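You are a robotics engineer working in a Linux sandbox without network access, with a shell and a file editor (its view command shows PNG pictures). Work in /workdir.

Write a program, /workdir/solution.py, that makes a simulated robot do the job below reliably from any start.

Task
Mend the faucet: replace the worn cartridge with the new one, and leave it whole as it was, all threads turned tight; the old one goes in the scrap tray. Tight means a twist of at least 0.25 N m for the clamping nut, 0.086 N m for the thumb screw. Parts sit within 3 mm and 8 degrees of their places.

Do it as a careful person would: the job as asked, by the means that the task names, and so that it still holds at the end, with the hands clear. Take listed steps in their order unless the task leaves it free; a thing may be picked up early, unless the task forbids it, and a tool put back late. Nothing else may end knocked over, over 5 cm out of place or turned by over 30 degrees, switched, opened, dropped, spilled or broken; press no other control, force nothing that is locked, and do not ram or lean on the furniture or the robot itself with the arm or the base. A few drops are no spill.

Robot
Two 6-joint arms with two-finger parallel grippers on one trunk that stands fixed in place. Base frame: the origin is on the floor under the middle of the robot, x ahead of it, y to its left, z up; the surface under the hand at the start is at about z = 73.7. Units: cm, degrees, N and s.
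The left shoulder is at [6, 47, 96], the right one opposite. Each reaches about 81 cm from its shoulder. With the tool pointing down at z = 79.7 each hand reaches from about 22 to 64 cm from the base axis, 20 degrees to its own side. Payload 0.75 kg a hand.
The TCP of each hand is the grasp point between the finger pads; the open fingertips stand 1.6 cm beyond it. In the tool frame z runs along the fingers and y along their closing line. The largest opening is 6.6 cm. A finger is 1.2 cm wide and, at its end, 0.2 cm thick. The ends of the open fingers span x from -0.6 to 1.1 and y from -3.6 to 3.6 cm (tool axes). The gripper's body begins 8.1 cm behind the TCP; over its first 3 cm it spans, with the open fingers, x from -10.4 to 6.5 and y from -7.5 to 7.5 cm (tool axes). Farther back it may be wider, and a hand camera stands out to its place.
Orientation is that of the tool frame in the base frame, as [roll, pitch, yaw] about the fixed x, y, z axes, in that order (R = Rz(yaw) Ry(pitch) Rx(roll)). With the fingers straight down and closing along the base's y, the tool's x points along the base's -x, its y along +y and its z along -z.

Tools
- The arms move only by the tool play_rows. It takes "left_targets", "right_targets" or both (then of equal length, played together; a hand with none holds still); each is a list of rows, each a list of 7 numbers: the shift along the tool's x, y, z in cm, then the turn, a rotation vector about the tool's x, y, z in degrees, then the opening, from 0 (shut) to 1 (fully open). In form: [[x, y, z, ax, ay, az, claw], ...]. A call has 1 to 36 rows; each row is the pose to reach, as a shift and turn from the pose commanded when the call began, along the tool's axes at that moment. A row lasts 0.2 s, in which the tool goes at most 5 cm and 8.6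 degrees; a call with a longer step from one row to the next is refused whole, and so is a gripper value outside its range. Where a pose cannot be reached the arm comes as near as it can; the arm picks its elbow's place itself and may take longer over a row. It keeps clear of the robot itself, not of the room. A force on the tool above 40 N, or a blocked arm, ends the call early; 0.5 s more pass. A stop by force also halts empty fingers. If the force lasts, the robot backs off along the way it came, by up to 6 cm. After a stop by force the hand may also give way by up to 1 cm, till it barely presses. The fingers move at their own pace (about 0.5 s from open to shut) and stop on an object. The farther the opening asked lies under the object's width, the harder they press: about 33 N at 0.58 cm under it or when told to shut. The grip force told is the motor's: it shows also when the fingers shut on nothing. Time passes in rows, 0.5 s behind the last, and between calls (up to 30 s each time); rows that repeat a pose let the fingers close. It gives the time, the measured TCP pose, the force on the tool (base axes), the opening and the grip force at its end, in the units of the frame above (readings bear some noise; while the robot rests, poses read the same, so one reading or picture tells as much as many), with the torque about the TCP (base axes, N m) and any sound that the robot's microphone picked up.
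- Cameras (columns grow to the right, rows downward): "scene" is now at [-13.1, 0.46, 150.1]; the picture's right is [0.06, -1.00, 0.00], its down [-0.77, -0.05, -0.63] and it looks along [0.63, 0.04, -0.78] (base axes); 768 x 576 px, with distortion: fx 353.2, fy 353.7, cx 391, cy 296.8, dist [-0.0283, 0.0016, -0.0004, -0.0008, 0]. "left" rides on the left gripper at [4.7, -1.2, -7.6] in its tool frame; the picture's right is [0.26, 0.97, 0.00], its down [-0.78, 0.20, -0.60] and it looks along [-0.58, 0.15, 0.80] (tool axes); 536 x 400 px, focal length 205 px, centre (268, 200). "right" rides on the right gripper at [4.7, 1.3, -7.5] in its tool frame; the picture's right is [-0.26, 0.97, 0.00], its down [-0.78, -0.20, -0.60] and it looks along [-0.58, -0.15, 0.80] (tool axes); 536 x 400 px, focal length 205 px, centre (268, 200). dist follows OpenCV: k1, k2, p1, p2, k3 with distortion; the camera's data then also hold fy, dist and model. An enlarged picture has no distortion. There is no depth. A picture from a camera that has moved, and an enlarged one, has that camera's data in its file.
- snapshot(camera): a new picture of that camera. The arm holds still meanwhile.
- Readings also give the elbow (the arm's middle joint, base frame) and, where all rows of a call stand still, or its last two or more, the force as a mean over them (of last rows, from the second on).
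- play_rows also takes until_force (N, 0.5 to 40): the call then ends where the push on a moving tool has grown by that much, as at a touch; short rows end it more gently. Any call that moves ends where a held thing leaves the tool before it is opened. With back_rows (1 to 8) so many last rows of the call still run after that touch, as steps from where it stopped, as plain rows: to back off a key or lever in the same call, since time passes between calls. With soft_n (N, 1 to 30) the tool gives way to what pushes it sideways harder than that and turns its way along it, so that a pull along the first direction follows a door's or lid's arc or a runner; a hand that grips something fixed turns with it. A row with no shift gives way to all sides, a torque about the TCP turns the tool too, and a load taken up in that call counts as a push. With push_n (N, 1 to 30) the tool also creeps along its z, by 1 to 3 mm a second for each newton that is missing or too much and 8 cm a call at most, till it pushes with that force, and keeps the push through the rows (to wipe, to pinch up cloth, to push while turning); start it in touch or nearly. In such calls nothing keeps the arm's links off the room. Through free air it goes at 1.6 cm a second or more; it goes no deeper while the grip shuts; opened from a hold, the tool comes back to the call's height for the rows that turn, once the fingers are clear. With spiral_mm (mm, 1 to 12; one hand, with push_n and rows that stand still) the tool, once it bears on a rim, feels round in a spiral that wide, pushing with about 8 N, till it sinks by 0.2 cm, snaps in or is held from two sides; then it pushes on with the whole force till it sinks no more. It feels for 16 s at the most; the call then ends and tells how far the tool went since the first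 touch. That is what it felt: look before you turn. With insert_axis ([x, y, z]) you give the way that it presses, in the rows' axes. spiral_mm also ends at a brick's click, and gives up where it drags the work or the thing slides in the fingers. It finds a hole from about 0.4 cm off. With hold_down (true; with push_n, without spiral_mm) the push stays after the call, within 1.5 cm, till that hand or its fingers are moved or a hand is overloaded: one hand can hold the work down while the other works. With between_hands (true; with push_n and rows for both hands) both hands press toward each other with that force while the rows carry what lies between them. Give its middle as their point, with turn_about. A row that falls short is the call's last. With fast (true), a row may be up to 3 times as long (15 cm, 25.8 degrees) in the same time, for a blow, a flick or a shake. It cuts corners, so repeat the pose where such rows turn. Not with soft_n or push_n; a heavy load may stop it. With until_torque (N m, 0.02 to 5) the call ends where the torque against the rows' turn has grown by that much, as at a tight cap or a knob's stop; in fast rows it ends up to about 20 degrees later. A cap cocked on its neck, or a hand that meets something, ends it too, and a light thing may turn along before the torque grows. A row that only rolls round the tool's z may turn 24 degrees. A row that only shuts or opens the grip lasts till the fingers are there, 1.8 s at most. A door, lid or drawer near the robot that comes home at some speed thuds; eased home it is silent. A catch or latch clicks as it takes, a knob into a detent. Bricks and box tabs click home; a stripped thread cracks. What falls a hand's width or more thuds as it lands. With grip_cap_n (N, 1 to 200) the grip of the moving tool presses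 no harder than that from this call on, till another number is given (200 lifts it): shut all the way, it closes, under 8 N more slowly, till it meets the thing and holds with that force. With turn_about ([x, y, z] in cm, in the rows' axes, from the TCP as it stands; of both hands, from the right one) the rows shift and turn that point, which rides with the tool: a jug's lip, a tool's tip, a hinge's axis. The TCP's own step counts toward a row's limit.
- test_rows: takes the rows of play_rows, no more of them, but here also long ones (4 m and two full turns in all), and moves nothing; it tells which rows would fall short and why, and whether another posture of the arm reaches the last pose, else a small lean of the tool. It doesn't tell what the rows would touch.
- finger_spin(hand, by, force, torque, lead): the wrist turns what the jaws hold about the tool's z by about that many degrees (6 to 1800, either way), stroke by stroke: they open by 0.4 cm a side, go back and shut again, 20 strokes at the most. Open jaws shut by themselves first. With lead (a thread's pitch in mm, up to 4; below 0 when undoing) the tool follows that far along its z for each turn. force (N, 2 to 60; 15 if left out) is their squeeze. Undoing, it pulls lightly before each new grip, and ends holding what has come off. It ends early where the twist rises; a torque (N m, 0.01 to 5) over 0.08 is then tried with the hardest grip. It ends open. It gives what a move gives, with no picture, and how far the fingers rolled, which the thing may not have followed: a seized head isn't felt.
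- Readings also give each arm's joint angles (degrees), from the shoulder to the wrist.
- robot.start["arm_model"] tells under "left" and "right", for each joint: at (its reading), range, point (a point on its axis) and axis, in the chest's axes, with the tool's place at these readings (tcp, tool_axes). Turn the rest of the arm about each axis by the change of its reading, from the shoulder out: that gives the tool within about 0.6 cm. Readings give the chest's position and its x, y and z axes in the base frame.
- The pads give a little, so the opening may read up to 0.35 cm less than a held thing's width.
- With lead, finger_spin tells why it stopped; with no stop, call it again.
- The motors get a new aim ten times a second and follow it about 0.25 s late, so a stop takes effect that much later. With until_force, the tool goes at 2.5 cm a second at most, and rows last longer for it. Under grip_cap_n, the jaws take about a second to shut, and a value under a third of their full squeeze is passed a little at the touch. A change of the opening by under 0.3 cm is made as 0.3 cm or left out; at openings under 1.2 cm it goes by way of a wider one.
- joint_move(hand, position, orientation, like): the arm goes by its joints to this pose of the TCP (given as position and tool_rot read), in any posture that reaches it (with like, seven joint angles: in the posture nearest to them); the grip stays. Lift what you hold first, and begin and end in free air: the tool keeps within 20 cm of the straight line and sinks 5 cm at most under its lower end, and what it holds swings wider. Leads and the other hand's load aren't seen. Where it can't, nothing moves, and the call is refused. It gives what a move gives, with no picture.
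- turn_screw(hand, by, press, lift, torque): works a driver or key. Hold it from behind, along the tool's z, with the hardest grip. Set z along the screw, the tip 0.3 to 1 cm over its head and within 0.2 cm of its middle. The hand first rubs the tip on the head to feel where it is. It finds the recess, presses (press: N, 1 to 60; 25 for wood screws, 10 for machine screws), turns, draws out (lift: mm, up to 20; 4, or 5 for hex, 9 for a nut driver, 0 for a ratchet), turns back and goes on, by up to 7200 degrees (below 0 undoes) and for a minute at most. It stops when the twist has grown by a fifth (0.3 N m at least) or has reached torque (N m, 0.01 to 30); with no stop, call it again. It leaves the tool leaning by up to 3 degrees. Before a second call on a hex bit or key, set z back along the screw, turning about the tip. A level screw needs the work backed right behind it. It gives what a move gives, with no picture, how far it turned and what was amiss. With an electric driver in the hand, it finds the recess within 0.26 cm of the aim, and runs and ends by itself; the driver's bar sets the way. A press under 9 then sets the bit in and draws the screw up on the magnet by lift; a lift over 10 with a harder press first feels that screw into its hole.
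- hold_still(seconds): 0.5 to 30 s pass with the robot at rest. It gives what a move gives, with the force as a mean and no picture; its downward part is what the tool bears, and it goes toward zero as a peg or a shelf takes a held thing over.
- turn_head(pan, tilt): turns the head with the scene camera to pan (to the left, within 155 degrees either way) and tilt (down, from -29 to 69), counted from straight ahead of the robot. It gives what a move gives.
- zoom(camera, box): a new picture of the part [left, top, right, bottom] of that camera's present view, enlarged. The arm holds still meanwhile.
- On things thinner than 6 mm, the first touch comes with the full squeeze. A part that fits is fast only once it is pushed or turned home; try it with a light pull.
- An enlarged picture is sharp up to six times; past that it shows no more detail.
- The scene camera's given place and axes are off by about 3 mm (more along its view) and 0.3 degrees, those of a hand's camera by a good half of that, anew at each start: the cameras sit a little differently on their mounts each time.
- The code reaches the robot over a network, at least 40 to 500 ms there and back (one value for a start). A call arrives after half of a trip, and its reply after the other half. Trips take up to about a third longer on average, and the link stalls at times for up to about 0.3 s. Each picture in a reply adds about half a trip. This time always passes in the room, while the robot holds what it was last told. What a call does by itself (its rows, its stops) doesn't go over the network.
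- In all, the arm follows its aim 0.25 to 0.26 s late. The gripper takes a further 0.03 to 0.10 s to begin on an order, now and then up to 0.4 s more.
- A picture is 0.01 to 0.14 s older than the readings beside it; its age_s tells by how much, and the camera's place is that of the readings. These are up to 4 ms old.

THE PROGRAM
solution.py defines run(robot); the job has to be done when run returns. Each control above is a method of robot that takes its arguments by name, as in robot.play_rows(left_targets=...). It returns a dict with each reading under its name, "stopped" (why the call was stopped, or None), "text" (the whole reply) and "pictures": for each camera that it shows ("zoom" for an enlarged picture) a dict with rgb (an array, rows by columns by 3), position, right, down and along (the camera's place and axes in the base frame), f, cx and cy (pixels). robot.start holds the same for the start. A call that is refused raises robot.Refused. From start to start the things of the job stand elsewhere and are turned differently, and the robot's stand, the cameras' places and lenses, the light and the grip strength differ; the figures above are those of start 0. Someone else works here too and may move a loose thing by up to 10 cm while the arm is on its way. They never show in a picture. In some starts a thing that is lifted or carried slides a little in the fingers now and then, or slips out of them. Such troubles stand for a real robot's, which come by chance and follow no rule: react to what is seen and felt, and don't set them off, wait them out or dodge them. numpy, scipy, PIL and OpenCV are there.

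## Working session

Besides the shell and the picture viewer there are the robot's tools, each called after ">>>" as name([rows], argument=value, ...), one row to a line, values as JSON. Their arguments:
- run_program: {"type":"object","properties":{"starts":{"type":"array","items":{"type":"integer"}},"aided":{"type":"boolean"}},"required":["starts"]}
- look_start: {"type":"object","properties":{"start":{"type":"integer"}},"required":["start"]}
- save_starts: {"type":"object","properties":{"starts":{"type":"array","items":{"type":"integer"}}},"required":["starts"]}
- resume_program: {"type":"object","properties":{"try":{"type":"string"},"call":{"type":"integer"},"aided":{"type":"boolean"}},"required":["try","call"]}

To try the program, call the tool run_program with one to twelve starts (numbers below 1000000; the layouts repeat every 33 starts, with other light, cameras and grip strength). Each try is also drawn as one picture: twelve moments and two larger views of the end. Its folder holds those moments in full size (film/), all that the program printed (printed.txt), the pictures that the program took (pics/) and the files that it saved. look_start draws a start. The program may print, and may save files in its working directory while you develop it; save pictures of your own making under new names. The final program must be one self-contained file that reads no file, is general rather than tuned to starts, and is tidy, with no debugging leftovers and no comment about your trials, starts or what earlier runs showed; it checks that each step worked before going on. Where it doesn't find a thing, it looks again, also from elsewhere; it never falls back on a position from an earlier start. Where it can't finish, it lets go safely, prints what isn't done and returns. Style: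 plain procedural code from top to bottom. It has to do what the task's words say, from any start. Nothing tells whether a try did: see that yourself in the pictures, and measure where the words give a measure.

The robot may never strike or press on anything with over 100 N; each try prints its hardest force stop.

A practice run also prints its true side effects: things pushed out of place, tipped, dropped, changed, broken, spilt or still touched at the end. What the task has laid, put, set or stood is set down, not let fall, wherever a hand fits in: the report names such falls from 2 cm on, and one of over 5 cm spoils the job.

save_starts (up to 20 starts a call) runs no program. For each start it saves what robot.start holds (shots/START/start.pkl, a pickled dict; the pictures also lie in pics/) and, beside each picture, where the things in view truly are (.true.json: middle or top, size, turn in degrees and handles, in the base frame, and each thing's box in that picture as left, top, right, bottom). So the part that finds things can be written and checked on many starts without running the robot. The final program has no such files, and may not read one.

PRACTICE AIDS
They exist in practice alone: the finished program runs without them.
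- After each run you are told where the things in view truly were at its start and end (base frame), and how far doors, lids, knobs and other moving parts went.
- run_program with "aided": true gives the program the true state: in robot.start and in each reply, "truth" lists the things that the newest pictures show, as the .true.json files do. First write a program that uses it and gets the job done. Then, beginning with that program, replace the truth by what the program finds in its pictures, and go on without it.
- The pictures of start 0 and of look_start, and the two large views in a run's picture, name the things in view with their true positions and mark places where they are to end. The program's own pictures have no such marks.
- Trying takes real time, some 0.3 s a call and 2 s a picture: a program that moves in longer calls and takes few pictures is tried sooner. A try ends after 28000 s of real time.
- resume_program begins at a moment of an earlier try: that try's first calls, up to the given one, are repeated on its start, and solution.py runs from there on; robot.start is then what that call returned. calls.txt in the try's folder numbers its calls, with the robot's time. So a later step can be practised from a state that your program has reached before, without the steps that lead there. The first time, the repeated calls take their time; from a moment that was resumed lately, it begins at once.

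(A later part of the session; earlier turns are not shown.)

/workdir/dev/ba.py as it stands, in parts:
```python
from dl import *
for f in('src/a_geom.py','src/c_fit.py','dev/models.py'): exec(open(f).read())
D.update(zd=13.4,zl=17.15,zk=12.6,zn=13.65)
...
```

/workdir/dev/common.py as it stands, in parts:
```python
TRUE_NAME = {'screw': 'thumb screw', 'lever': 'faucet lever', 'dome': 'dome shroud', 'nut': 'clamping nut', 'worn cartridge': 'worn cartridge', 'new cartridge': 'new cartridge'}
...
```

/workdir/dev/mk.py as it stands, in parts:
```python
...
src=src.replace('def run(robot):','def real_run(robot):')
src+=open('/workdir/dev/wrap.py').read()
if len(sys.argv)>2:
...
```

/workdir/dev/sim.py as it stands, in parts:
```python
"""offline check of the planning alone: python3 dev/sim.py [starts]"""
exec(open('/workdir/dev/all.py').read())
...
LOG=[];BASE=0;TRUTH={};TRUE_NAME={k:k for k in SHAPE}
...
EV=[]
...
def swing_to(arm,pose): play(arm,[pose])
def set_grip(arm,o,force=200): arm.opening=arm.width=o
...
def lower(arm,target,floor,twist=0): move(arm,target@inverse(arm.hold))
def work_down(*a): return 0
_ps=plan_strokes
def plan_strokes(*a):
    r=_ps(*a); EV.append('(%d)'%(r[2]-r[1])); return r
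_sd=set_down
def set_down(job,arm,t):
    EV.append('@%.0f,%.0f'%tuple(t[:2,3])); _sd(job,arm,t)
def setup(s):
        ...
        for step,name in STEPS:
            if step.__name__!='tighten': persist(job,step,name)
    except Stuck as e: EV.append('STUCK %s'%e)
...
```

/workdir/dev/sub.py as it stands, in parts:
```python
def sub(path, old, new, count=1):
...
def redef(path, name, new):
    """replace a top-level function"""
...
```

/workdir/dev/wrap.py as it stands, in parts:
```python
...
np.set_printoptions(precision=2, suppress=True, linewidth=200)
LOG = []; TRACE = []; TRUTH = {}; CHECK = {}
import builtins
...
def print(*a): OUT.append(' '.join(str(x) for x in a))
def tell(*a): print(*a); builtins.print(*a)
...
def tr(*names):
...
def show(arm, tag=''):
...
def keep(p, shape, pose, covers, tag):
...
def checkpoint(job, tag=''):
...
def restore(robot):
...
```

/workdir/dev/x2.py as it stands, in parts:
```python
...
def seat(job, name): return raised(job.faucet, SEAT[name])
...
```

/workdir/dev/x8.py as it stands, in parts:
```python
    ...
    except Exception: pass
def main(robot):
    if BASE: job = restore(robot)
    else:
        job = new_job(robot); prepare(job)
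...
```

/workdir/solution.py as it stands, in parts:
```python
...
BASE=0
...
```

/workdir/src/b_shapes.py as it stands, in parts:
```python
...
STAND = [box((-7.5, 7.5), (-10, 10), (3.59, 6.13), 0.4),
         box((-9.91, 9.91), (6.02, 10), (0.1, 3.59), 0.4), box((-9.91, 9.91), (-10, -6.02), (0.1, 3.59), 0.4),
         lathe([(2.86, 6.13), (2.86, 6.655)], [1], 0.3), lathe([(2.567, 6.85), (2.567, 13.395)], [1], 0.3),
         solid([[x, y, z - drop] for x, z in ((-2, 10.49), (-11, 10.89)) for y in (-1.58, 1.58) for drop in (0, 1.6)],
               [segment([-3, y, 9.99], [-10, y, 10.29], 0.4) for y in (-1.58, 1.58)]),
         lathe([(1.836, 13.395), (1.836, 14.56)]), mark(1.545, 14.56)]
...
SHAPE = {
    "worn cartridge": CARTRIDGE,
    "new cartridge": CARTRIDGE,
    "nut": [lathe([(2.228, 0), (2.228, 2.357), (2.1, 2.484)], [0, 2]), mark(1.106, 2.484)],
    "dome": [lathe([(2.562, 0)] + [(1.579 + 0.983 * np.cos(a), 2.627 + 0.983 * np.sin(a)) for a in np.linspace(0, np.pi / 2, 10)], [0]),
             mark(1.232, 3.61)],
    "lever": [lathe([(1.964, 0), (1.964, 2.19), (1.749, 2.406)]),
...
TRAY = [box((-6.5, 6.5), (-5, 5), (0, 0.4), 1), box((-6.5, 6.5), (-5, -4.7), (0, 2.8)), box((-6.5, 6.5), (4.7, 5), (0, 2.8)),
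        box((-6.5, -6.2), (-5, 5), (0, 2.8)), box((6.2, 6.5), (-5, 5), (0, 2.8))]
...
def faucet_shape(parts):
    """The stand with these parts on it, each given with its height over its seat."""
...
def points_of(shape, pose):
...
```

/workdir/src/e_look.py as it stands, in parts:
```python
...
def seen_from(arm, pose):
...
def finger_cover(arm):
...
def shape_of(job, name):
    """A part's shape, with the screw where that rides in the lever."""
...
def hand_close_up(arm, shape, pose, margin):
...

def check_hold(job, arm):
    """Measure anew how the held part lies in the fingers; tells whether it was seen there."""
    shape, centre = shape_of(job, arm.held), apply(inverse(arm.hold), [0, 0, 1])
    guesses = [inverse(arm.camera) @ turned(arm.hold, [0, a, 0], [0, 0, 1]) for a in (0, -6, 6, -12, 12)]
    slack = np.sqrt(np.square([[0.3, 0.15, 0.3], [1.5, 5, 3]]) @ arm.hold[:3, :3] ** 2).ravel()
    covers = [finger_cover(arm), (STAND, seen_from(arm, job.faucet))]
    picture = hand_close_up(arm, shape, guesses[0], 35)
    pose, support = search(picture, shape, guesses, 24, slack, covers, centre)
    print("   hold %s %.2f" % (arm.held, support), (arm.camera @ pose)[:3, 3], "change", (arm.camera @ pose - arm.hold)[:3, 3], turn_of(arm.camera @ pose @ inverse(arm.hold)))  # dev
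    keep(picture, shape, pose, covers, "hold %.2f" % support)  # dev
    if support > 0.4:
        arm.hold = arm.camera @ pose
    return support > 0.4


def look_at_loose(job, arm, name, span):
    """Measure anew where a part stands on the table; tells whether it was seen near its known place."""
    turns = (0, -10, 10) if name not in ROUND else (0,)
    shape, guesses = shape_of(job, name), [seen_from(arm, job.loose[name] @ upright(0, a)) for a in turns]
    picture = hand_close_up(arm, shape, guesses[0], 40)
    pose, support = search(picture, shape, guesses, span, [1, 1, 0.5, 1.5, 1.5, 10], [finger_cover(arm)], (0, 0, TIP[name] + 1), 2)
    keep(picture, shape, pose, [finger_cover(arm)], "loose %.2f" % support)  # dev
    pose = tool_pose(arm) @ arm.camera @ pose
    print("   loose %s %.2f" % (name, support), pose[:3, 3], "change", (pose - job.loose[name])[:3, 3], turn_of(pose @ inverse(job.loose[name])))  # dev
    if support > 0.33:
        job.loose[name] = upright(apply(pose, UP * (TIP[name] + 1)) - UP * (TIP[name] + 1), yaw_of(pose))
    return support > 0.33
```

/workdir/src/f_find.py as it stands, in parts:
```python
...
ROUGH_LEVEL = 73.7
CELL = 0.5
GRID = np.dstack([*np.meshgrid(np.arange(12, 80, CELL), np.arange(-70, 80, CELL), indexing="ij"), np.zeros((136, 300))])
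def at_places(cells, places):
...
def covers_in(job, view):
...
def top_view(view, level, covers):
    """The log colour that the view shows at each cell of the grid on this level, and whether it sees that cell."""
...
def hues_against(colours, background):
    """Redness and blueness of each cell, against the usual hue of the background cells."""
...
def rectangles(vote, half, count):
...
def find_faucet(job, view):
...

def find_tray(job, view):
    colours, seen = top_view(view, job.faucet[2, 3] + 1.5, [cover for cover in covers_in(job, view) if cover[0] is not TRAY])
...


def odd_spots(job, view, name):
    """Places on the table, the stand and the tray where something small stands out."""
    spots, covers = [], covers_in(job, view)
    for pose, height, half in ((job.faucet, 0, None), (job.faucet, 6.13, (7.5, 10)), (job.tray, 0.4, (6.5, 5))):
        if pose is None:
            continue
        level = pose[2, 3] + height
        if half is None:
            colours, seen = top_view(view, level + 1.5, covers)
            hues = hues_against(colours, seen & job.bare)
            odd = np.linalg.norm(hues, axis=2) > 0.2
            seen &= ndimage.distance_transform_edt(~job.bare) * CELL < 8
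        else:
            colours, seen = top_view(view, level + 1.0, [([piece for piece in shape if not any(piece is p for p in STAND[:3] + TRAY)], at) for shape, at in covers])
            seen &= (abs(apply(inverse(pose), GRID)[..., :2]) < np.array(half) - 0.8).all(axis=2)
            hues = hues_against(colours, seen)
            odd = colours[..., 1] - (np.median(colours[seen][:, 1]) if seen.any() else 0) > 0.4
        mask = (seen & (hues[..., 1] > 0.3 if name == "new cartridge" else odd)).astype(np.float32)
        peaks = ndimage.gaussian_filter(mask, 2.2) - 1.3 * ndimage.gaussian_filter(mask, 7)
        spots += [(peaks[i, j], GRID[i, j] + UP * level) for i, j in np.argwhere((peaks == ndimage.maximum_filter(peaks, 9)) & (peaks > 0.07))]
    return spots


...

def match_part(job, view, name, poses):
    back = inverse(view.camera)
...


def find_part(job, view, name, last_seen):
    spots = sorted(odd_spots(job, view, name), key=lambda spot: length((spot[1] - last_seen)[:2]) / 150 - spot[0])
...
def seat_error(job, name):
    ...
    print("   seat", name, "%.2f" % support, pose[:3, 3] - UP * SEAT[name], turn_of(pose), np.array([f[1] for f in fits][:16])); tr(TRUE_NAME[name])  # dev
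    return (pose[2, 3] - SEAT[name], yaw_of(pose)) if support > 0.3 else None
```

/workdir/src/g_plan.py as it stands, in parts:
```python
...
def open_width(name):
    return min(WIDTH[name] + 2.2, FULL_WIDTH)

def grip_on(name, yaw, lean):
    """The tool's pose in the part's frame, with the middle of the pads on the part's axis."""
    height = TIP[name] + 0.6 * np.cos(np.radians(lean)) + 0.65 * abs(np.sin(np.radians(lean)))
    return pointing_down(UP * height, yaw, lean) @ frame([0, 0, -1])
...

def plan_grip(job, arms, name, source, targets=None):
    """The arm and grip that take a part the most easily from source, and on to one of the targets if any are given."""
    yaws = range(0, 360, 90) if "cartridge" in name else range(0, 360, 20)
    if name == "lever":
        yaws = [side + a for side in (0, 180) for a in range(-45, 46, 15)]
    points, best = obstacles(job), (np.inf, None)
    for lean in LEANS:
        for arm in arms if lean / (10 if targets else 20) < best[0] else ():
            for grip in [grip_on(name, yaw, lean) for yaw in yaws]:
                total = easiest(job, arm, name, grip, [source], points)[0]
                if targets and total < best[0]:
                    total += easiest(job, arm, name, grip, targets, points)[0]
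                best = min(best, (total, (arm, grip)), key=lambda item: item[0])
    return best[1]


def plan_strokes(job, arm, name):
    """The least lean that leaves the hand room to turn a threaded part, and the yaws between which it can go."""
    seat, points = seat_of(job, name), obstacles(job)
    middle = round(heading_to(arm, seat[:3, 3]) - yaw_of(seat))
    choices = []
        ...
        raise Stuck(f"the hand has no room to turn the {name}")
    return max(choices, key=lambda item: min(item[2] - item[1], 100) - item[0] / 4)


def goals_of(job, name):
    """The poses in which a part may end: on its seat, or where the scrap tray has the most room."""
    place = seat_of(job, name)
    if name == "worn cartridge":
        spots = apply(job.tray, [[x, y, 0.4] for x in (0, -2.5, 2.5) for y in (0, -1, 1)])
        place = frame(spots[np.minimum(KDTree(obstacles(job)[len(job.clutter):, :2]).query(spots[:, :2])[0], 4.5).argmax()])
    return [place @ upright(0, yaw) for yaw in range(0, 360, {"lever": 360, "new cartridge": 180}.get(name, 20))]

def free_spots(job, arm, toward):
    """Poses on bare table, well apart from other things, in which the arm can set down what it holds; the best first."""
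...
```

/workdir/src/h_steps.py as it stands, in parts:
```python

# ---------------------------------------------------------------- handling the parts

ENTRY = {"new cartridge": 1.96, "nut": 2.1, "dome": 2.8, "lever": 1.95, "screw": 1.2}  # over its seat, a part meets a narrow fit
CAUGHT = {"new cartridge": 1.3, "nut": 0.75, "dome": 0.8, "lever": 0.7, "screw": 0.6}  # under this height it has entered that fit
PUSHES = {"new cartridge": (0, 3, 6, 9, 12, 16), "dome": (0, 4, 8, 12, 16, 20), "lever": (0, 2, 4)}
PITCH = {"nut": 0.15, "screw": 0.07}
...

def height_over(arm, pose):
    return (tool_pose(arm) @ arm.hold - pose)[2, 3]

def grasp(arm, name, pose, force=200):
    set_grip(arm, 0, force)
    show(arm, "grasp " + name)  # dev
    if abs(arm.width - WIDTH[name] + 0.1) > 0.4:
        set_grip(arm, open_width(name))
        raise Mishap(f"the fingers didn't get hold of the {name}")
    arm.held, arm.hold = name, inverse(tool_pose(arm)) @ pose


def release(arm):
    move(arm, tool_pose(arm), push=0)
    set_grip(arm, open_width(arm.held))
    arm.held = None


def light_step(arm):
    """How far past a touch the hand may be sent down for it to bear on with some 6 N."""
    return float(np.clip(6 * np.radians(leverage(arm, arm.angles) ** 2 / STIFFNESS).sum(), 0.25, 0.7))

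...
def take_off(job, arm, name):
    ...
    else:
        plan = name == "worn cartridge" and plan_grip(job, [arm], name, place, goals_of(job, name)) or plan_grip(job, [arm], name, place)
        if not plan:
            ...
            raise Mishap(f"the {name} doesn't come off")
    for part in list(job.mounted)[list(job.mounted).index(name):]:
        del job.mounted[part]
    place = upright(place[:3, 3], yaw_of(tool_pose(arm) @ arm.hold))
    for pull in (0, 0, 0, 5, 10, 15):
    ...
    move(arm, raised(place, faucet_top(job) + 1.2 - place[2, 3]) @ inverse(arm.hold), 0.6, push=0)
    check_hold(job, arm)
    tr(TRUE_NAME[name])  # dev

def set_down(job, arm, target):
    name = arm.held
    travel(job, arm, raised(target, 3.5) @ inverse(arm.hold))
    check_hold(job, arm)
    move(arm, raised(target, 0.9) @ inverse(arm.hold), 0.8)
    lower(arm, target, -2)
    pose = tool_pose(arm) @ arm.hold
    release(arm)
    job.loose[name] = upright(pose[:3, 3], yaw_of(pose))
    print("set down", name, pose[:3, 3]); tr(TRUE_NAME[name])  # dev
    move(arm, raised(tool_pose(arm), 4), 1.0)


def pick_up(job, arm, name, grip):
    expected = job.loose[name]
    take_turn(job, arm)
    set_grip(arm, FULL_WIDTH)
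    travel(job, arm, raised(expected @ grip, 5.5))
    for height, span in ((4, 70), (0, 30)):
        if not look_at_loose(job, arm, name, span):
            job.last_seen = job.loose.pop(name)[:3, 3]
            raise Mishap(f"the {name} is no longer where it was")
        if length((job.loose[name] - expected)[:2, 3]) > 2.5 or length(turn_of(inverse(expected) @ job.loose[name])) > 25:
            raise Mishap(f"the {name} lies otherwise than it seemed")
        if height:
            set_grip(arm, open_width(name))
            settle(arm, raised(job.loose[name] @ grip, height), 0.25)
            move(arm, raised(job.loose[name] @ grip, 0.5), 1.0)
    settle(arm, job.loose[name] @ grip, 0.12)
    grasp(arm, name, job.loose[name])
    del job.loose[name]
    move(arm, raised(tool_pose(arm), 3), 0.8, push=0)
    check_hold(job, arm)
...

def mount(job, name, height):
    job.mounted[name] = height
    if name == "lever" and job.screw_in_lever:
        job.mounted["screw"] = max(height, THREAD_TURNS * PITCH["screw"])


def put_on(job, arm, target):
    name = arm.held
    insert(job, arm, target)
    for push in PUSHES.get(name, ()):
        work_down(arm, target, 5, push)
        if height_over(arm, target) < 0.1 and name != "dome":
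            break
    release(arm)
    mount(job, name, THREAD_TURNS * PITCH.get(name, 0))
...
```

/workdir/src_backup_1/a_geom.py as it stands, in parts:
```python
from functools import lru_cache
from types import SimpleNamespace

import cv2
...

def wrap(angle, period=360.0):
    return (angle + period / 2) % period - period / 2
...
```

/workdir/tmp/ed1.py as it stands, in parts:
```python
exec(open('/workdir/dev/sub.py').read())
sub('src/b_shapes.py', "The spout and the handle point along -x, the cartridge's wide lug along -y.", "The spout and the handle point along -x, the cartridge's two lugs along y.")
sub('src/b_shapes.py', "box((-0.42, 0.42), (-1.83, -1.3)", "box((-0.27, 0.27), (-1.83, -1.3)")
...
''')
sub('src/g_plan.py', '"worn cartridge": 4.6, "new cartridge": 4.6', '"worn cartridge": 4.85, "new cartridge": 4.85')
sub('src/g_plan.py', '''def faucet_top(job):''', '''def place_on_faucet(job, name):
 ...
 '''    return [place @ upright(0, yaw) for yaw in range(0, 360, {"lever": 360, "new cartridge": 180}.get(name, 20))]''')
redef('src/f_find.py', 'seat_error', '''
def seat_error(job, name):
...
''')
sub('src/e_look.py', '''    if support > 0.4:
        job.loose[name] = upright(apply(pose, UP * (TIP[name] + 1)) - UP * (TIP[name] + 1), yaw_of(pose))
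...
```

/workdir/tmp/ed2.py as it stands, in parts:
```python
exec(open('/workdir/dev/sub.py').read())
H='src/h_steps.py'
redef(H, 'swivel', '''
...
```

View /workdir/tmp/a.png

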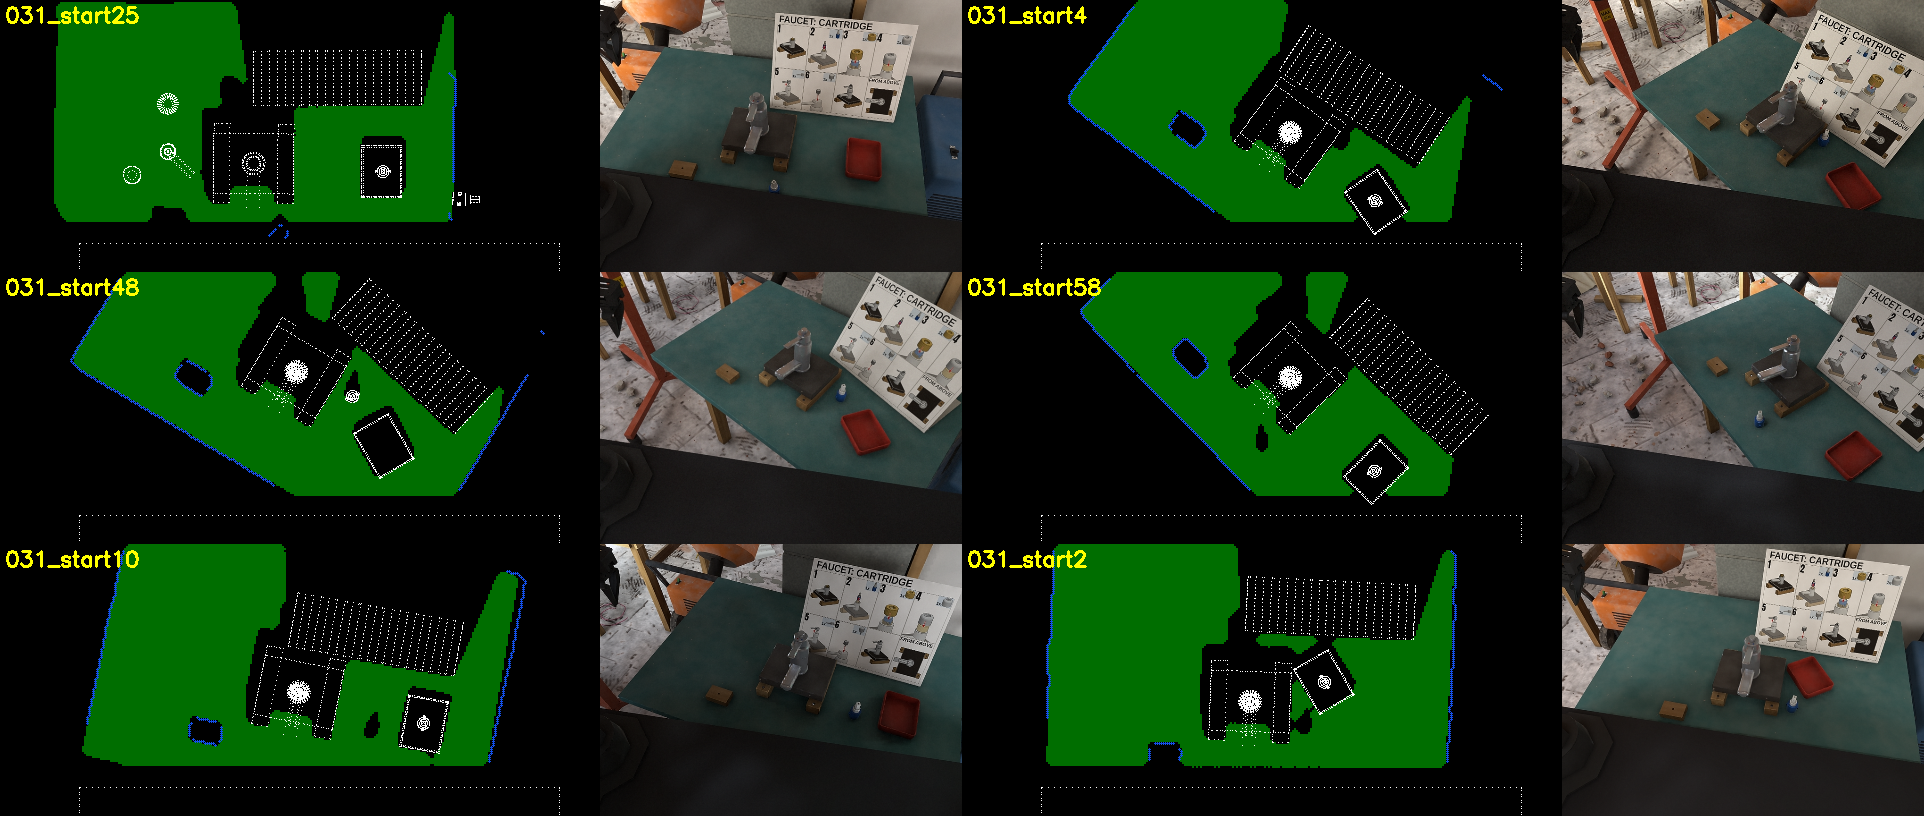

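```bash
cd /workdir && (cat runs/022_start7/dev.txt 2>/dev/null || cat runs/022_start7/printed.txt) | grep -E "hold|left the tool" | cut -c1-150; grep -h "   hold" runs/031_*/dev.txt | python3 -c "
import sys,re,numpy as np
for l in sys.stdin:
    v=[np.array(x.split(),float) for x in re.findall(r'\[([^\]]*)\]',l)]
    if np.linalg.norm(v[1])>.3 or np.linalg.norm(v[2])>4: print(l.strip())
"; grep -B16 "seat new cartridge" runs/031_start4/dev.txt | cut -c1-120; grep -h "   insert" runs/031_*/dev.txt | awk '{print $2,$(NF-1)}' | sort | uniq -c
```

```text
   hold lever 0.68 [0.04 0.01 1.89] change [-0.04 -0.02 -0.13] [-0.59 -3.12  0.  ]
   hold lever 0.68 [0.04 0.01 1.91] change [0.01 0.01 0.02] [-0.33  0.46  0.06]
   hold dome 0.83 [0.02 0.01 2.26] change [-0.02  0.02  0.01] [-0.25 -0.23  0.  ]
   hold dome 0.75 [0.02 0.   2.25] change [-0.   -0.01 -0.02] [ 0.17 -0.14  0.  ]
   hold nut 0.75 [0.1  0.01 2.5 ] change [0.12 0.03 0.38] [-0.16  4.1  -0.03]
   hold nut 0.79 [0.15 0.   2.71] change [ 0.05 -0.    0.22] [-0.22  1.65  0.05]
   hold worn cartridge 0.63 [-0.02  0.03  6.19] change [-0.06 -0.1   0.04] [-0.37 -1.24  2.87]
   hold worn cartridge 0.61 [-0.11  0.09  6.5 ] change [-0.09  0.05  0.31] [-0.47  0.71 -0.01]
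   hold new cartridge 0.60 [ 0.01 -0.02  6.03] change [-0.05 -0.02 -0.03] [-0.23 -0.42  2.57]
   hold new cartridge 0.66 [-0.03  0.01  6.07] change [-0.04  0.03  0.04] [ 0.04  0.17 -0.99]
   hold new cartridge 0.69 [-0.07  0.04  6.24] change [-0.04  0.03  0.16] [-0.02  0.36  2.1 ]
   hold new cartridge 0.67 [-0.04  0.03  6.13] change [ 0.03 -0.01 -0.11] [-0.19 -0.26 -0.45]
   hold new cartridge 0.69 [-0.05  0.03  6.17] change [-0.02  0.    0.04] [0.13 0.01 0.61]
   hold new cartridge 0.50 [ 0.48 -0.49  6.18] change [ 0.53 -0.51  0.01] [4.95 1.95 1.47]
   hold new cartridge 0.65 [ 0.01 -0.    5.96] change [-0.47  0.48 -0.22] [-4.9  -2.41 -1.89]
   hold new cartridge 0.69 [-0.    0.01  5.97] change [-0.01  0.01  0.01] [-0.08  0.04  1.15]
   hold new cartridge 0.72 [ 0.01 -0.02  5.86] change [ 0.01 -0.03 -0.1 ] [ 0.18 -0.47  0.17]
   hold new cartridge 0.55 [-0.15  0.05  6.57] change [-0.16  0.07  0.71] [-1.72 -3.29  1.8 ]
   hold nut 0.72 [-0.01  0.01  2.21] change [-0.05 -0.05  0.09] [-0.31 -0.18  0.29]
   [249] play_rows stopped in row 6 (left hand): the held thing left the tool; the commanded pose is now the measured one ['heard: thud']
   hold nut 0.23 [-0.21  0.77  2.01] change [-0.21  0.76 -0.21] [-5.98  8.79 -1.35]
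   hold nut 0.22 [ 0.39 -0.45  2.43] change [ 0.4  -0.47  0.22] [ 3.65 -2.33  0.47]
   hold nut 0.27 [-0.14 -0.8   2.34] change [-0.13 -0.82  0.12] [  3.36 -10.3    0.84]
   hold nut 0.24 [ 0.4  -0.09  2.39] change [ 0.4  -0.1   0.18] [ 1.58 -0.93 -0.22]
   hold nut 0.24 [-0.27 -0.8   2.29] change [-0.26 -0.81  0.08] [ 2.93 -9.97  0.85]
   hold nut 0.27 [ 0.44 -0.04  2.43] change [ 0.44 -0.05  0.22] [ 2.58 -1.5   0.14]
   hold nut 0.25 [-0.05 -1.01  2.34] change [-0.04 -1.02  0.12] [ 3.08 -7.63  0.88]
   hold nut 0.25 [-0.21 -0.73  2.5 ] change [-0.2  -0.74  0.28] [  2.02 -10.36   0.71]
   hold nut 0.31 [-0.21 -0.41  2.38] change [-0.2  -0.43  0.17] [  3.5  -11.9    0.84]
   hold nut 0.29 [ 0.12 -0.75  2.49] change [ 0.13 -0.76  0.27] [ 4.15 -7.65  0.95]
hold worn cartridge 0.52 [ 4.39 -0.05  4.71] change [ 0.82 -0.03 -0.78] [-0.26 11.25 -0.42]
hold lever 0.65 [ 0.53 -0.02  2.15] change [ 0.03  0.04 -0.04] [-2.26  0.35 -4.38]
hold worn cartridge 0.60 [ 3.17 -0.    6.1 ] change [0.15 0.05 0.35] [-0.39 -1.99  0.87]
   hold new cartridge 0.64 [ 1.64 -0.07  6.37] change [-0.11 -0.07  0.06] [ 0.79 -1.12  1.1 ]
     true new cartridge [43.3, -14.9, 79.2] -101.0 0 [75.9, 82.5]
   hold new cartridge 0.62 [ 1.65 -0.08  6.36] change [ 0.   -0.   -0.01] [-0.16 -0.05 -0.67]
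      down 0 0 [0.05 0.04 1.69] [8.7, 7.8, 3.9] [46.5, -1.9, 90.8]
      down 0 0 [0.04 0.03 1.06] [-4.2, -4.2, 3.5] [46.5, -1.9, 90.2]
      down 0 0 [0.19 0.2  0.88] [4.8, 3.6, 11.0] [46.6, -1.8, 90.0]
      down 6 0 [0.17 0.17 0.42] [-9.9, -10.0, -4.2] [46.6, -1.9, 89.5]
      down 0 0 [0.24 0.23 0.39] [1.1, 1.0, 9.5] [46.6, -1.8, 89.5]
      down 6 0 [0.25 0.25 0.19] [-5.2, -5.1, -1.4] [46.6, -1.8, 89.3]
      down 0 0 [0.28 0.27 0.17] [-5.2, -4.7, 7.8] [46.6, -1.8, 89.3]
      down 6 0 [0.23 0.26 0.13] [-15.5, -16.0, -2.9] [46.6, -1.8, 89.2]
   insert new cartridge 0 0.13
     true new cartridge [46.6, -1.8, 89.2] -126.0 4 [85.8, 92.7]
      down 5 0 [0.27 0.3  0.11] [-2.4, -1.3, 2.1] [46.6, -1.8, 89.2]
      down 5 3 [0.21 0.16 0.08] [-14.1, -13.4, 0.7] [46.6, -1.9, 89.2]
     true new cartridge [46.6, -1.9, 89.2] -126.0 3 [85.8, 92.6]
   seat new cartridge 0.63 [ 0.01 -0.01  0.41] [-1.35 -1.19 -1.72] [0.46 0.63 0.63 0.63 0.5  0.38 0.36 0.31 0.23 0.14 0.
      5 dome 0
      5 lever 0
      1 lever 1
      6 new 0
      5 nut 0
```

```bash
cd /workdir && cat > tmp/ed3.py <<'EOF'
exec(open('/workdir/dev/sub.py').read())
sub('src/a_geom.py', 'from functools import lru_cache\n', 'from functools import lru_cache\nfrom itertools import islice\n')
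sub('src/a_geom.py', '''def wrap(angle''', '''def levelled(pose, height):
    """A pose made upright, or else rolled till its y is level, about the point at this height on its axis."""
    point, axis = apply(pose, UP * height), pose[:3, 2]
    if tilt_of(pose) < 7:
        return upright(point - UP * height, yaw_of(pose))
    if abs(tilt_of(pose) - 90) > 45:
        return pose
    side = np.cross(UP, axis) / length(axis[:2])
    return frame(pose[:3, 3], np.column_stack([np.cross(side, axis), side, axis]))


def wrap(angle''')
B='src/b_shapes.py'
sub(B, 'mark(1.106, 2.484)]', 'mark(1.106, 2.484), mark(1.86, 0)]')
sub(B, 'mark(1.232, 3.61)]', 'mark(1.232, 3.61), mark(2.35, 0)]')

E='src/e_look.py'
sub(E, '''def check_hold(job''', '''def slack_in(pose, shifts, turns):
    """Slacks along and about the outer axes, taken over to the axes of this pose."""
    return np.sqrt(np.square([shifts, turns]) @ pose[:3, :3] ** 2).ravel()


def check_hold(job''')
redef(E, 'check_hold', '''
def check_hold(job, arm):
    """Measure anew how the held part lies in the fingers, in which it may have slid."""
    shape, centre = shape_of(job, arm.held), apply(inverse(arm.hold), [0, 0, 1])
    covers = [finger_cover(arm), (STAND, seen_from(arm, job.faucet))]
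    picture = hand_close_up(arm, shape, inverse(arm.camera) @ arm.hold, 35)
    for span in (12, 36):
        guesses = [inverse(arm.camera) @ turned(arm.hold, [0, a, 0], [0, 0, 1]) for a in range(-span, span + 1, 6)]
        pose, support = search(picture, shape, guesses, 2 * span, slack_in(arm.hold, [0.3, 0.15, 0.3], [1.5, 5, 3]), covers, centre)
        print("   hold %s %.2f" % (arm.held, support), (arm.camera @ pose)[:3, 3], "change", (arm.camera @ pose - arm.hold)[:3, 3], turn_of(arm.camera @ pose @ inverse(arm.hold)))  # dev
        keep(picture, shape, pose, covers, "hold %.2f" % support)  # dev
        if support > 0.4:
            arm.hold = arm.camera @ pose
            return
''')
redef(E, 'look_at_loose', '''
def look_at_loose(job, arm, name, span):
    """Measure anew where a part lies; tells whether it was seen near its known place."""
    shape, known, height = shape_of(job, name), job.loose[name], TIP[name] + 1
    standing = tilt_of(known) < 1
    rolls = (0,) if name in ROUND else (0, -10, 10) if standing else range(-45, 46, 15)
    guesses = [seen_from(arm, turned(known @ upright(0, roll), UP * yaw, apply(known, UP * height)))
               for roll in rolls for yaw in ((0,) if standing else (0, -10, 10))]
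    covers = [finger_cover(arm), (faucet_shape(job.mounted), seen_from(arm, job.faucet))]
    picture = hand_close_up(arm, shape, guesses[0], 40)
    slack = slack_in(known, [1, 1, 0.5], [1.5, 1.5, 10] if standing else [10, 10, 10])
    pose, support = search(picture, shape, guesses, span, slack, covers, UP * height)
    keep(picture, shape, pose, covers, "loose %.2f" % support)  # dev
    pose = tool_pose(arm) @ arm.camera @ pose
    print("   loose %s %.2f" % (name, support), pose[:3, 3], "change", (pose - job.loose[name])[:3, 3], turn_of(pose @ inverse(job.loose[name])))  # dev
    if support > 0.35:
        job.loose[name] = levelled(pose, height)
    return support > 0.35
''')

F='src/f_find.py'
redef(F, 'find_tray', '''
def tray_votes(job, view):
    """For each cell: 1 where the view shows the tray's red, -1 where it shows the table."""
    colours, seen = top_view(view, job.faucet[2, 3] + 1.5, [cover for cover in covers_in(job, view) if cover[0] is not TRAY])
    red = seen & (colours[..., 0] - colours[..., 1] > 0.7) & (colours[..., 1] - colours[..., 2] < 0.35)
    return 1.0 * red - (seen & (np.linalg.norm(hues_against(colours, seen & job.bare & ~red), axis=2) < 0.2) & ~red)


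def find_tray(job, view):
    for score, pose in rectangles(tray_votes(job, view) * table_area(job), (6.7, 5.2), 1):
        print("tray %.2f" % score, pose[:2, 3], yaw_of(pose))  # dev
        return raised(pose, job.faucet[2, 3])
    return None


def within_tray(job, points, margin):
    return (abs(apply(inverse(job.tray), points)[..., :2]) < np.array([6.5, 5]) - margin).all(axis=-1)


def tray_is_there(job, view):
    votes = tray_votes(job, view)[within_tray(job, GRID, 1)]
    print("tray votes", (votes < 0).sum(), (votes > 0).sum(), len(votes))  # dev
    return (votes < 0).sum() <= 0.12 * (votes > 0).sum()


def table_area(job):
    """The cells over the table, with the strip that the robot's plinth hides from its head."""
    cells = np.argwhere(job.bare)
    hull = cv2.convexHull(np.vstack([cells, cells[cells[:, 0] < cells[:, 0].min() + 4] - [16, 0]])[:, ::-1].astype(np.int32))
    return cv2.fillConvexPoly(np.zeros(job.bare.shape, np.uint8), hull, 1) > 0
''')
redef(F, 'odd_spots', '''
def odd_spots(job, view, name):
    """Places on the table, the stand and the tray where something small stands out, as (how much, place)."""
    spots, covers = [], covers_in(job, view)
    high_covers = [([piece for piece in shape if not any(piece is low for low in STAND[:3] + TRAY)], pose) for shape, pose in covers]
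    for pose, height, half in ((job.faucet, 0, None), (job.faucet, 6.13, (7.5, 10)), (job.tray, 0.4, (6.5, 5))):
        level = pose[2, 3] + height
        colours, seen = top_view(view, level + 1.2, high_covers if half else covers)
        if half:
            area = seen = seen & (abs(apply(inverse(pose), GRID)[..., :2]) < np.array(half) - 0.5).all(axis=2)
            hues = hues_against(colours, seen)
            odd = colours[..., 1] - (np.median(colours[seen][:, 1]) if seen.any() else 0) > 0.4
        else:
            area, hues = table_area(job), hues_against(colours, seen & job.bare)
            odd = np.linalg.norm(hues, axis=2) > 0.2
        mask = (seen & (hues[..., 1] > 0.3 if name == "new cartridge" else odd)).astype(np.float32)
        peaks = ndimage.gaussian_filter(mask, 2.2) - 1.3 * ndimage.gaussian_filter(mask, 7)
        found = np.argwhere((peaks == ndimage.maximum_filter(peaks, 9)) & (peaks > 0.05) & area)
        spots += [(peaks[i, j], GRID[i, j] + UP * level) for i, j in found]
    return spots
''')
sub(F, '''def match_part(job''', '''def perched_poses(job, name):
    """The poses in which a part can have come to rest on the faucet, short of its seat."""
    tips = [np.eye(3)] + [turn(15 * turn([0, 0, way])[0]) for way in range(0, 360, 45)]
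    yaws = (0,) if name in ROUND else range(0, 360, 15)
    return [seat_of(job, name) @ frame(UP * height, tip) @ upright(0, yaw) for height in (1, 2.5, 4, 5.5) for tip in tips for yaw in yaws]


def match_part(job''')
redef(F, 'find_part', '''
def find_part(job, view, name):
    """The pose of a loose part in this view, or None."""
    spots = sorted(odd_spots(job, view, name), key=lambda spot: length((spot[1] - job.last_seen)[:2]) / 150 - spot[0])
    print("   spots", [(round(float(a), 2), b) for a, b in spots[:8]])  # dev
    choices = [resting_poses(name, place) for _, place in spots[:8]]
    if fell_on_faucet(job):
        choices.append(perched_poses(job, name))
    best = (None, 0.48)
    for poses in choices:
        best = max(best, match_part(job, view, name, poses), key=lambda item: item[1])
        if best[1] > 0.6:
            break
    return best[0]


def fell_on_faucet(job):
    return length((job.last_seen - job.faucet[:3, 3])[:2]) < 7
''')
sub(F, 'if support > 0.3 else None', 'if support > 0.38 else None')

G='src/g_plan.py'
sub(G, '''    return min(WIDTH[name] + 2.2, FULL_WIDTH)''', '''    return min(WIDTH[name] + (1.4 if name == "screw" else 2.2), FULL_WIDTH)''')
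sub(G, '''0.6 * np.cos(np.radians(lean)) + 0.65 * abs(np.sin(np.radians(lean)))''', '''0.6 * abs(np.cos(np.radians(lean))) + abs(np.sin(np.radians(lean)))''')
redef(G, 'plan_grip', '''
def plan_grip(job, arms, name, source, targets=None):
    """The arm and grip that take a part the most easily from source, and on to one of the targets if any are given.

    A fallen part is taken from as near to its top as the hand gets, so that it can be stood up.
    """
    yaws = range(0, 360, 90) if "cartridge" in name else range(0, 360, 20)
    if name == "lever":
        yaws = [side + a for side in (0, 180) for a in range(-45, 46, 15)]
    fallen = tilt_of(source) > 30
    points, best = obstacles(job), (np.inf, None)
    for lean in sorted(range(-175, 181, 5), key=abs) if fallen else LEANS:
        for arm in arms if abs(lean) / (10 if targets else 20) < best[0] else ():
            for grip in [grip_on(name, yaw, lean) for yaw in yaws if abs((source @ upright(0, yaw))[2, 1]) < 0.3]:
                total = easiest(job, arm, name, grip, [source], points)[0] + (abs(lean) / 4 if fallen and not targets else 0)
                if targets and total < best[0]:
                    total += easiest(job, arm, name, grip, targets, points)[0]
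                best = min(best, (total, (arm, grip)), key=lambda item: item[0])
    return best[1]
''')
sub(G, 'min(item[2] - item[1], 100) - item[0] / 4', 'min(item[2] - item[1], 80) - item[0]')
redef(G, 'goals_of', '''
def goals_of(job, name):
    """The poses in which a part may end: on its seat, or in the middle of the scrap tray."""
    place = raised(job.tray, 0.4) if name == "worn cartridge" else seat_of(job, name)
    return [place @ upright(0, yaw) for yaw in range(0, 360, {"lever": 360, "new cartridge": 180}.get(name, 20))]
''')
redef(G, 'free_spots', '''
def free_spots(job, arm, toward, tilt):
    """Poses on bare table, well apart from other things, in which the arm can set down what it holds; the best first.

    The part is tipped by tilt about the fingers' closing line, so that the hand leans less.
    """
    points, shape = obstacles(job), SHAPE[arm.held]
    tipped = frame(axes=turn(arm.hold[1, :3] * np.copysign(tilt, -arm.hold[0, 2])))
    tipped = raised(tipped, -points_of(shape, tipped)[:, 2].min())
    gaps = np.minimum(ndimage.distance_transform_edt(job.bare) * CELL + 1, KDTree(points[:, :2]).query(GRID[..., :2])[0])
    places, rooms = GRID[::3, ::3].reshape(-1, 3) + UP * job.faucet[2, 3], gaps[::3, ::3].ravel()
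    costs = np.linalg.norm((places - toward)[:, :2], axis=1) / 10 + 50 / np.clip(rooms, 1, 9)
    for index in [index for index in costs.argsort() if rooms[index] > (6 if tilt else 3)]:
        facing = heading_to(arm, places[index]) - yaw_of(tipped @ inverse(arm.hold)) + 180
        poses = [upright(places[index], facing + yaw) @ tipped for yaw in range(-120, 121, 30)]
        poses = [pose for pose in poses if reaches(arm, pose @ inverse(arm.hold)) and at_places(gaps, points_of(shape, pose)).min() > 1.5]
        choices = [easiest(job, arm, arm.held, inverse(arm.hold), [pose], points) for pose in poses]
        yield from (pose for effort, pose in sorted(choices, key=lambda item: item[0])[:3] if effort < 7)
''')

H='src/h_steps.py'
redef(H, 'grasp', '''
def grasp(arm, name, pose, force=200):
    """Shut the fingers on a part; where they catch on something wider under it, try a little higher."""
    start = tool_pose(arm)
    for height in (0, 0.25, 0.5):
        if height:
            settle(arm, raised(start, height), 0.1)
        set_grip(arm, 0, force)
        show(arm, "grasp " + name)  # dev
        excess = arm.width - WIDTH[name] + 0.1
        if abs(excess) < 0.4:
            arm.held, arm.hold = name, inverse(tool_pose(arm)) @ pose
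            return
        set_grip(arm, max(open_width(name), min(arm.width + 0.6, FULL_WIDTH)))
        if excess < 0:
            break
    raise Mishap(f"the fingers didn't get hold of the {name}")
''')
sub(H, '''    for part in list(job.mounted)[list(job.mounted).index(name):]:
        del job.mounted[part]
''', '''    unmount(job, name)
''')
sub(H, '''def mount(job, name, height):
    job.mounted[name] = height
    if name == "lever" and job.screw_in_lever:
        job.mounted["screw"] = max(height, THREAD_TURNS * PITCH["screw"])


''', '')
sub(H, '''def height_over(arm''', '''def mount(job, name, height):
    job.mounted[name] = height
    if name == "lever" and job.screw_in_lever:
        job.mounted["screw"] = max(height, THREAD_TURNS * PITCH["screw"])


def unmount(job, name):
    if name in ("lever", "screw"):
        job.screw_in_lever = name == "lever" and "screw" in job.mounted
    for part in list(job.mounted)[list(job.mounted).index(name):]:
        del job.mounted[part]


def height_over(arm''')
redef(H, 'set_down', '''
def set_down(job, arm, target):
    name = arm.held
    travel(job, arm, raised(target, 3.5) @ inverse(arm.hold))
    check_hold(job, arm)
    if within_tray(job, target[:3, 3], 0) and not tray_is_there(job, hand_view(arm)):
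        locate_tray(job)
        if not within_tray(job, target[:3, 3], 3):
            raise Mishap("the scrap tray has been moved")
    move(arm, raised(target, 0.9) @ inverse(arm.hold), 0.8)
    lower(arm, target, -2)
    pose = tool_pose(arm) @ arm.hold
    print("set down", name, pose[:3, 3], "over", height_over(arm, target), "tilt", tilt_of(pose)); tr(TRUE_NAME[name])  # dev
    if abs(height_over(arm, target)) > 1.3:
        job.bare &= np.linalg.norm(GRID[..., :2] - target[:2, 3], axis=2) > 4
        raise Mishap(f"the {name} finds no footing there")
    release(arm)
    job.last_seen = pose[:3, 3]
    if tilt_of(target) < 1:
        job.loose[name] = upright(pose[:3, 3], yaw_of(pose))
    move(arm, raised(tool_pose(arm), 4), 1.0)


def lay_down(job, arm, toward, suits=None):
    """Set the held part down on bare table, as near to upright as the grip allows, and if possible in a pose that suits."""
    for tilt in (90, 180) if arm.held == "screw" else (0, 10, 20, 90, 180):
        spots = list(islice(free_spots(job, arm, toward, tilt), 200 if suits else 1))
        if spots:
            set_down(job, arm, next(filter(suits, spots), spots[0]) if suits else spots[0])
            return
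    raise Stuck(f"there is no room for the {arm.held}")
''')
sub(H, '''# ---------------------------------------------------------------- handling the parts
''', '''def locate_tray(job):
    near = job.faucet[:3, 3] - [0, 20, 0] if job.tray is None else job.tray[:3, 3]
    for view in look_around(job, near):
        tray = find_tray(job, view)
        if tray is not None:
            job.tray = tray
            return
    raise Stuck("the scrap tray isn't to be found")


def locate(job, name):
    """Find a part that is in no known place: back on the faucet if it fell there, or else lying about."""
    if fell_on_faucet(job):
        park(job, job.worker)
        error = seat_error(job, name)
        if error and error[0] < CAUGHT[name]:
            mount(job, name, error[0])
            return
    for view in look_around(job, job.last_seen):
        pose = find_part(job, view, name)
        if pose is not None:
            job.loose[name] = levelled(pose, TIP[name] + 1)
            print("located", name, pose[:3, 3], "tilt", tilt_of(pose)); tr(TRUE_NAME[name])  # dev
            return
    raise Stuck(f"the {name} isn't to be found")


# ---------------------------------------------------------------- handling the parts
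''')
sub(H, 'CAUGHT = {"new cartridge": 1.3, ', 'CAUGHT = {"worn cartridge": 1.3, "new cartridge": 1.3, ')
sub(H, '''    for push in PUSHES.get(name, ()):''', '''    for push in PUSHES.get(name, ()):''')
open('/workdir/src/i_job.py','w').write('''

# ---------------------------------------------------------------- the steps of the job; each tells whether it is done

def survey(job, name):
    """Find the faucet, the leaflet, the bare table, the scrap tray and the spare part."""
    job.faucet, job.loose = None, {}
    for view in look_around(job, np.array([38, 9, ROUGH_LEVEL])):
        job.faucet = find_faucet(job, view)
        if job.faucet is not None:
            job.worker, job.helper = sorted(job.arms.values(), key=lambda arm: length((arm.shoulder - job.faucet[:3, 3])[:2]))
            job.leaflet = find_leaflet(job, view)
            job.bare, job.clutter = map_table(job, view)
            locate_tray(job)
            locate(job, name)
            job.clutter = map_table(job, view)[1]
            return True
    raise Stuck("the faucet isn't to be found")


def holder(job, name):
    return next((arm for arm in job.arms.values() if arm.held == name), None)


def fetch(job, name, arms, goals):
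    """Get a part into a hand, if possible so that one of these arms can take it on to a goal; gives the arm that has it."""
    if holder(job, name) is None and name not in job.mounted and name not in job.loose:
        locate(job, name)
    if name in job.mounted:
        take_off(job, job.worker, name)
    elif name in job.loose:
        fallen = tilt_of(job.loose[name]) > 30 and name != "screw"
        plan = not fallen and plan_grip(job, arms, name, job.loose[name], goals) or plan_grip(job, job.arms.values(), name, job.loose[name])
        if not plan:
            job.last_seen = job.loose.pop(name)[:3, 3]
            raise Mishap(f"the {name} lies out of reach")
        pick_up(job, plan[0], name, plan[1])
        if fallen:
            lay_down(job, plan[0], plan[0].shoulder * [1, 0.6, 1] + [40, 0, 0])
            raise Mishap(f"the {name} had fallen over")
    return holder(job, name)


def deliver(job, name, arms, put):
    """Take a part to its goal, or else to a place from which one of these arms can take it there; tells whether it has arrived."""
    goals = goals_of(job, name)
    arm = fetch(job, name, arms, goals)
    goal = easiest(job, arm, name, inverse(arm.hold), goals, obstacles(job))[1]
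    if goal is None or not any(arm is other for other in arms):
        lay_down(job, arm, [28, 0, 0], lambda spot: plan_grip(job, arms, name, spot, goals))
        return False
    put(job, arm, goal)
    return True


def undo(job, name):
    """Undo a thread, and leave the part loose where it is."""
    unscrew(job, job.worker, name)
    move(job.worker, raised(tool_pose(job.worker), -0.5), 0.3, push=0)
    release(job.worker)
    return True


def remove(job, name):
    """Take a part off the faucet and lay it aside."""
    if holder(job, name) is None and name not in job.mounted and name not in job.loose:
        locate(job, name)
    if name not in job.loose or job.loose[name][2, 3] > job.faucet[2, 3] + 5:
        lay_down(job, fetch(job, name, [job.worker], None), (job.faucet[:3, 3] + job.worker.shoulder + [40, 0, 0]) / 2)
    return True


def scrap(job, name):
    """Take a part to the scrap tray, unless it is seen to be in it."""
    if holder(job, name) is None and name not in job.mounted:
        if name in job.loose:
            job.last_seen = job.loose.pop(name)[:3, 3]
        locate_tray(job)
        locate(job, name)
        if name in job.loose and within_tray(job, apply(job.loose[name], UP * 2.5), 1):
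            return True
    return deliver(job, name, list(job.arms.values()), set_down)


def check_seat(job, name, allowed):
    """Have the head look whether a part sits in its place, at most this high over it."""
    park(job, job.worker)
    error = seat_error(job, name) or seat_error(job, name)
    if error is None:
        unmount(job, name)
        job.last_seen = job.faucet[:3, 3]
        raise Mishap(f"the {name} isn't on the faucet")
    if error[0] < allowed and (name != "lever" or abs(error[1]) < 6):
        return True
    mount(job, name, error[0])
    return False


def install(job, name):
    if name not in job.mounted and not deliver(job, name, [job.worker], put_on):
        return False
    if not check_seat(job, name, SEATED[name]):
        take_off(job, job.worker, name)
        raise Mishap(f"the {name} didn't sit right")
    return True


def tighten(job, name):
    if name not in job.mounted and not install(job, name):
        return False
    screw_in(job, job.worker, name)
    return check_seat(job, name, 0.25)


STEPS = [(survey, "new cartridge"), (undo, "screw"), (remove, "lever"), (remove, "dome"), (remove, "nut"), (scrap, "worn cartridge"),
         (install, "new cartridge"), (tighten, "nut"), (install, "dome"), (install, "lever"), (install, "screw"), (tighten, "screw"),
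         (scrap, "worn cartridge")]


def forget_lost(job):
    """Note what has left the fingers, and let go of what is still on the faucet."""
    for arm in job.arms.values():
        if arm.held and arm.width < WIDTH[arm.held] * 0.6:
            arm.held, job.last_seen = None, tool_pose(arm)[:3, 3]
            move(arm, raised(tool_pose(arm), 1))
        elif arm.held in job.mounted:
            release(arm)


def persist(job, step, name):
    """Try a step till it has worked."""
    for _ in range(12):
        try:
            checkpoint(job, step.__name__ + " " + name)  # dev
            forget_lost(job)
            if step(job, name):
                return
        except (Mishap, job.robot.Refused) as mishap:
            print(f"Trying again: {mishap}")
            tell("[%d] MISHAP %s" % (len(LOG) + BASE, mishap))  # dev
    raise Stuck("too many tries failed")


def withdraw(job):
    """Set down whatever a hand still holds, and take both arms out of the way."""
    for arm in 2 * list(job.arms.values()):
        try:
            forget_lost(job)
            if arm.held:
                lay_down(job, arm, tool_pose(arm)[:3, 3])
            park(job, arm)
        except (Mishap, Stuck, job.robot.Refused) as trouble:
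            print(f"The {arm.side} arm isn't out of the way yet: {trouble}")


def new_job(robot):
    return SimpleNamespace(robot=robot, arms={side: make_arm(robot, side) for side in ("left", "right")}, worker=None, helper=None,
                           faucet=None, tray=None, leaflet=None, bare=None, clutter=np.zeros((0, 3)), loose={}, done=0,
                           mounted=dict.fromkeys(["worn cartridge", "nut", "dome", "lever", "screw"], 0.0),
                           screw_in_lever=True, last_seen=np.array([24, 3, ROUGH_LEVEL]))


def run(robot):
    job = new_job(robot)
    if BASE: job = restore(robot)  # dev
    JOB[:] = [job]  # dev
    try:
        for arm in job.arms.values():
            if BASE: break  # dev
            swing_to(arm, rest_pose(arm))
        for step, name in STEPS[job.done:]:
            persist(job, step, name)
            job.done += 1
        print("The faucet is mended, and the worn cartridge is in the scrap tray.")
    except (Stuck, robot.Refused) as trouble:
        print(f"Giving up: {trouble}")
        tell("STUCK", trouble)  # dev
        print("Not done:", ", ".join(f"{step.__name__} the {name}" for step, name in STEPS[max(job.done, 1):]))
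    withdraw(job)
''')
sub(H, 'PUSHES = {', 'SEATED = {"new cartridge": 0.55, "nut": 0.8, "dome": 0.3, "lever": 0.3, "screw": 0.55}  # and under this it is in place\nPUSHES = {')
sub('dev/wrap.py', 'LOG = [];', 'JOB = []; LOG = [];')
open('/workdir/dev/x8.py','w').write('''def main(robot):
    real_run(robot)
''')
EOF
python3 tmp/ed3.py && python3 dev/mk.py dev/x8.py && python3 - <<'EOF'
exec(open('/workdir/dev/sub.py').read())
sub('dev/sim.py', '''            if step.__name__!='tighten': persist(job,step,name)''', '''            if step.__name__!='survey': persist(job,step,name)''')
sub('dev/sim.py', '''def work_down(*a): return 0''', '''def work_down(*a): return 0
def screw_in(*a): pass
def locate_tray(job): pass
def hand_view(arm): pass
def tray_is_there(*a): return True
LAST={}
def locate(job,name): job.loose[name]=LAST[name]''')
sub('dev/sim.py', '''_sd(job,arm,t)''', '''LAST[arm.held]=upright(t[:3,3],yaw_of(t)) if tilt_of(t)<30 else t; EV.append('t%d'%round(tilt_of(t))) if tilt_of(t)>1 else 0; _sd(job,arm,t)''')
EOF
timeout 550 python3 dev/sim.py 0 10 48 58 19 25 4
```

```text
0 47 (180) scr:L0 lev:L0 @42,34 dom:L0 @54,32 (180) nut:L0 @46,44 wor:L18 @34,-10 new:L0 nut:L0 dom:L0 lev:L0 3s
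10 56 (140) scr:L10 lev:L10 @45,26 dom:L10 @48,36 (160) nut:L10 @56,23 wor:L10 @28,12 wor:R25 @34,-26 new:L25 nut:L10 dom:L10 lev:L10 10s
48 64 (90) scr:L38 lev:L25 @63,26 dom:L25 @63,40 (80) nut:L32 @72,32 wor:L32 @36,-15 new:R0 @34,-1 new:L25 nut:L32 dom:L25 lev:L25 3s
58 66 (90) scr:R44 lev:R44 @40,-14 dom:R32 @45,-24 (80) nut:R38 @32,-7 wor:R32 @30,-23 new:R32 nut:R32 dom:R32 lev:R44 2s
19 49 (180) scr:L0 lev:L0 @42,30 dom:L0 @52,34 (180) nut:L0 @33,36 wor:L0 @44,42 wor:L0 @44,42 wor:L0 @44,42 wor:L0 @44,42 wor:L0 @44,42 wor:L0 @44,42 wor:L0 @44,42 wor:L0 @44,42 wor:L0 @44,42 wor:L0 @44,42 wor:L0 @44,42 wor:L0 @44,42 STUCK too many tries failed 135s
25 45 (180) scr:L0 lev:L0 @44,36 dom:L0 @56,36 (180) nut:L0 @48,47 wor:L32 @37,-15 new:L10 nut:L0 dom:L0 lev:L0 3s
4 61 (100) scr:R25 lev:R25 @52,-54 dom:R18 @33,-40 (80) nut:R18 @40,-46 wor:R18 @28,-23 new:R18 nut:R18 dom:R18 lev:R18 3s
```

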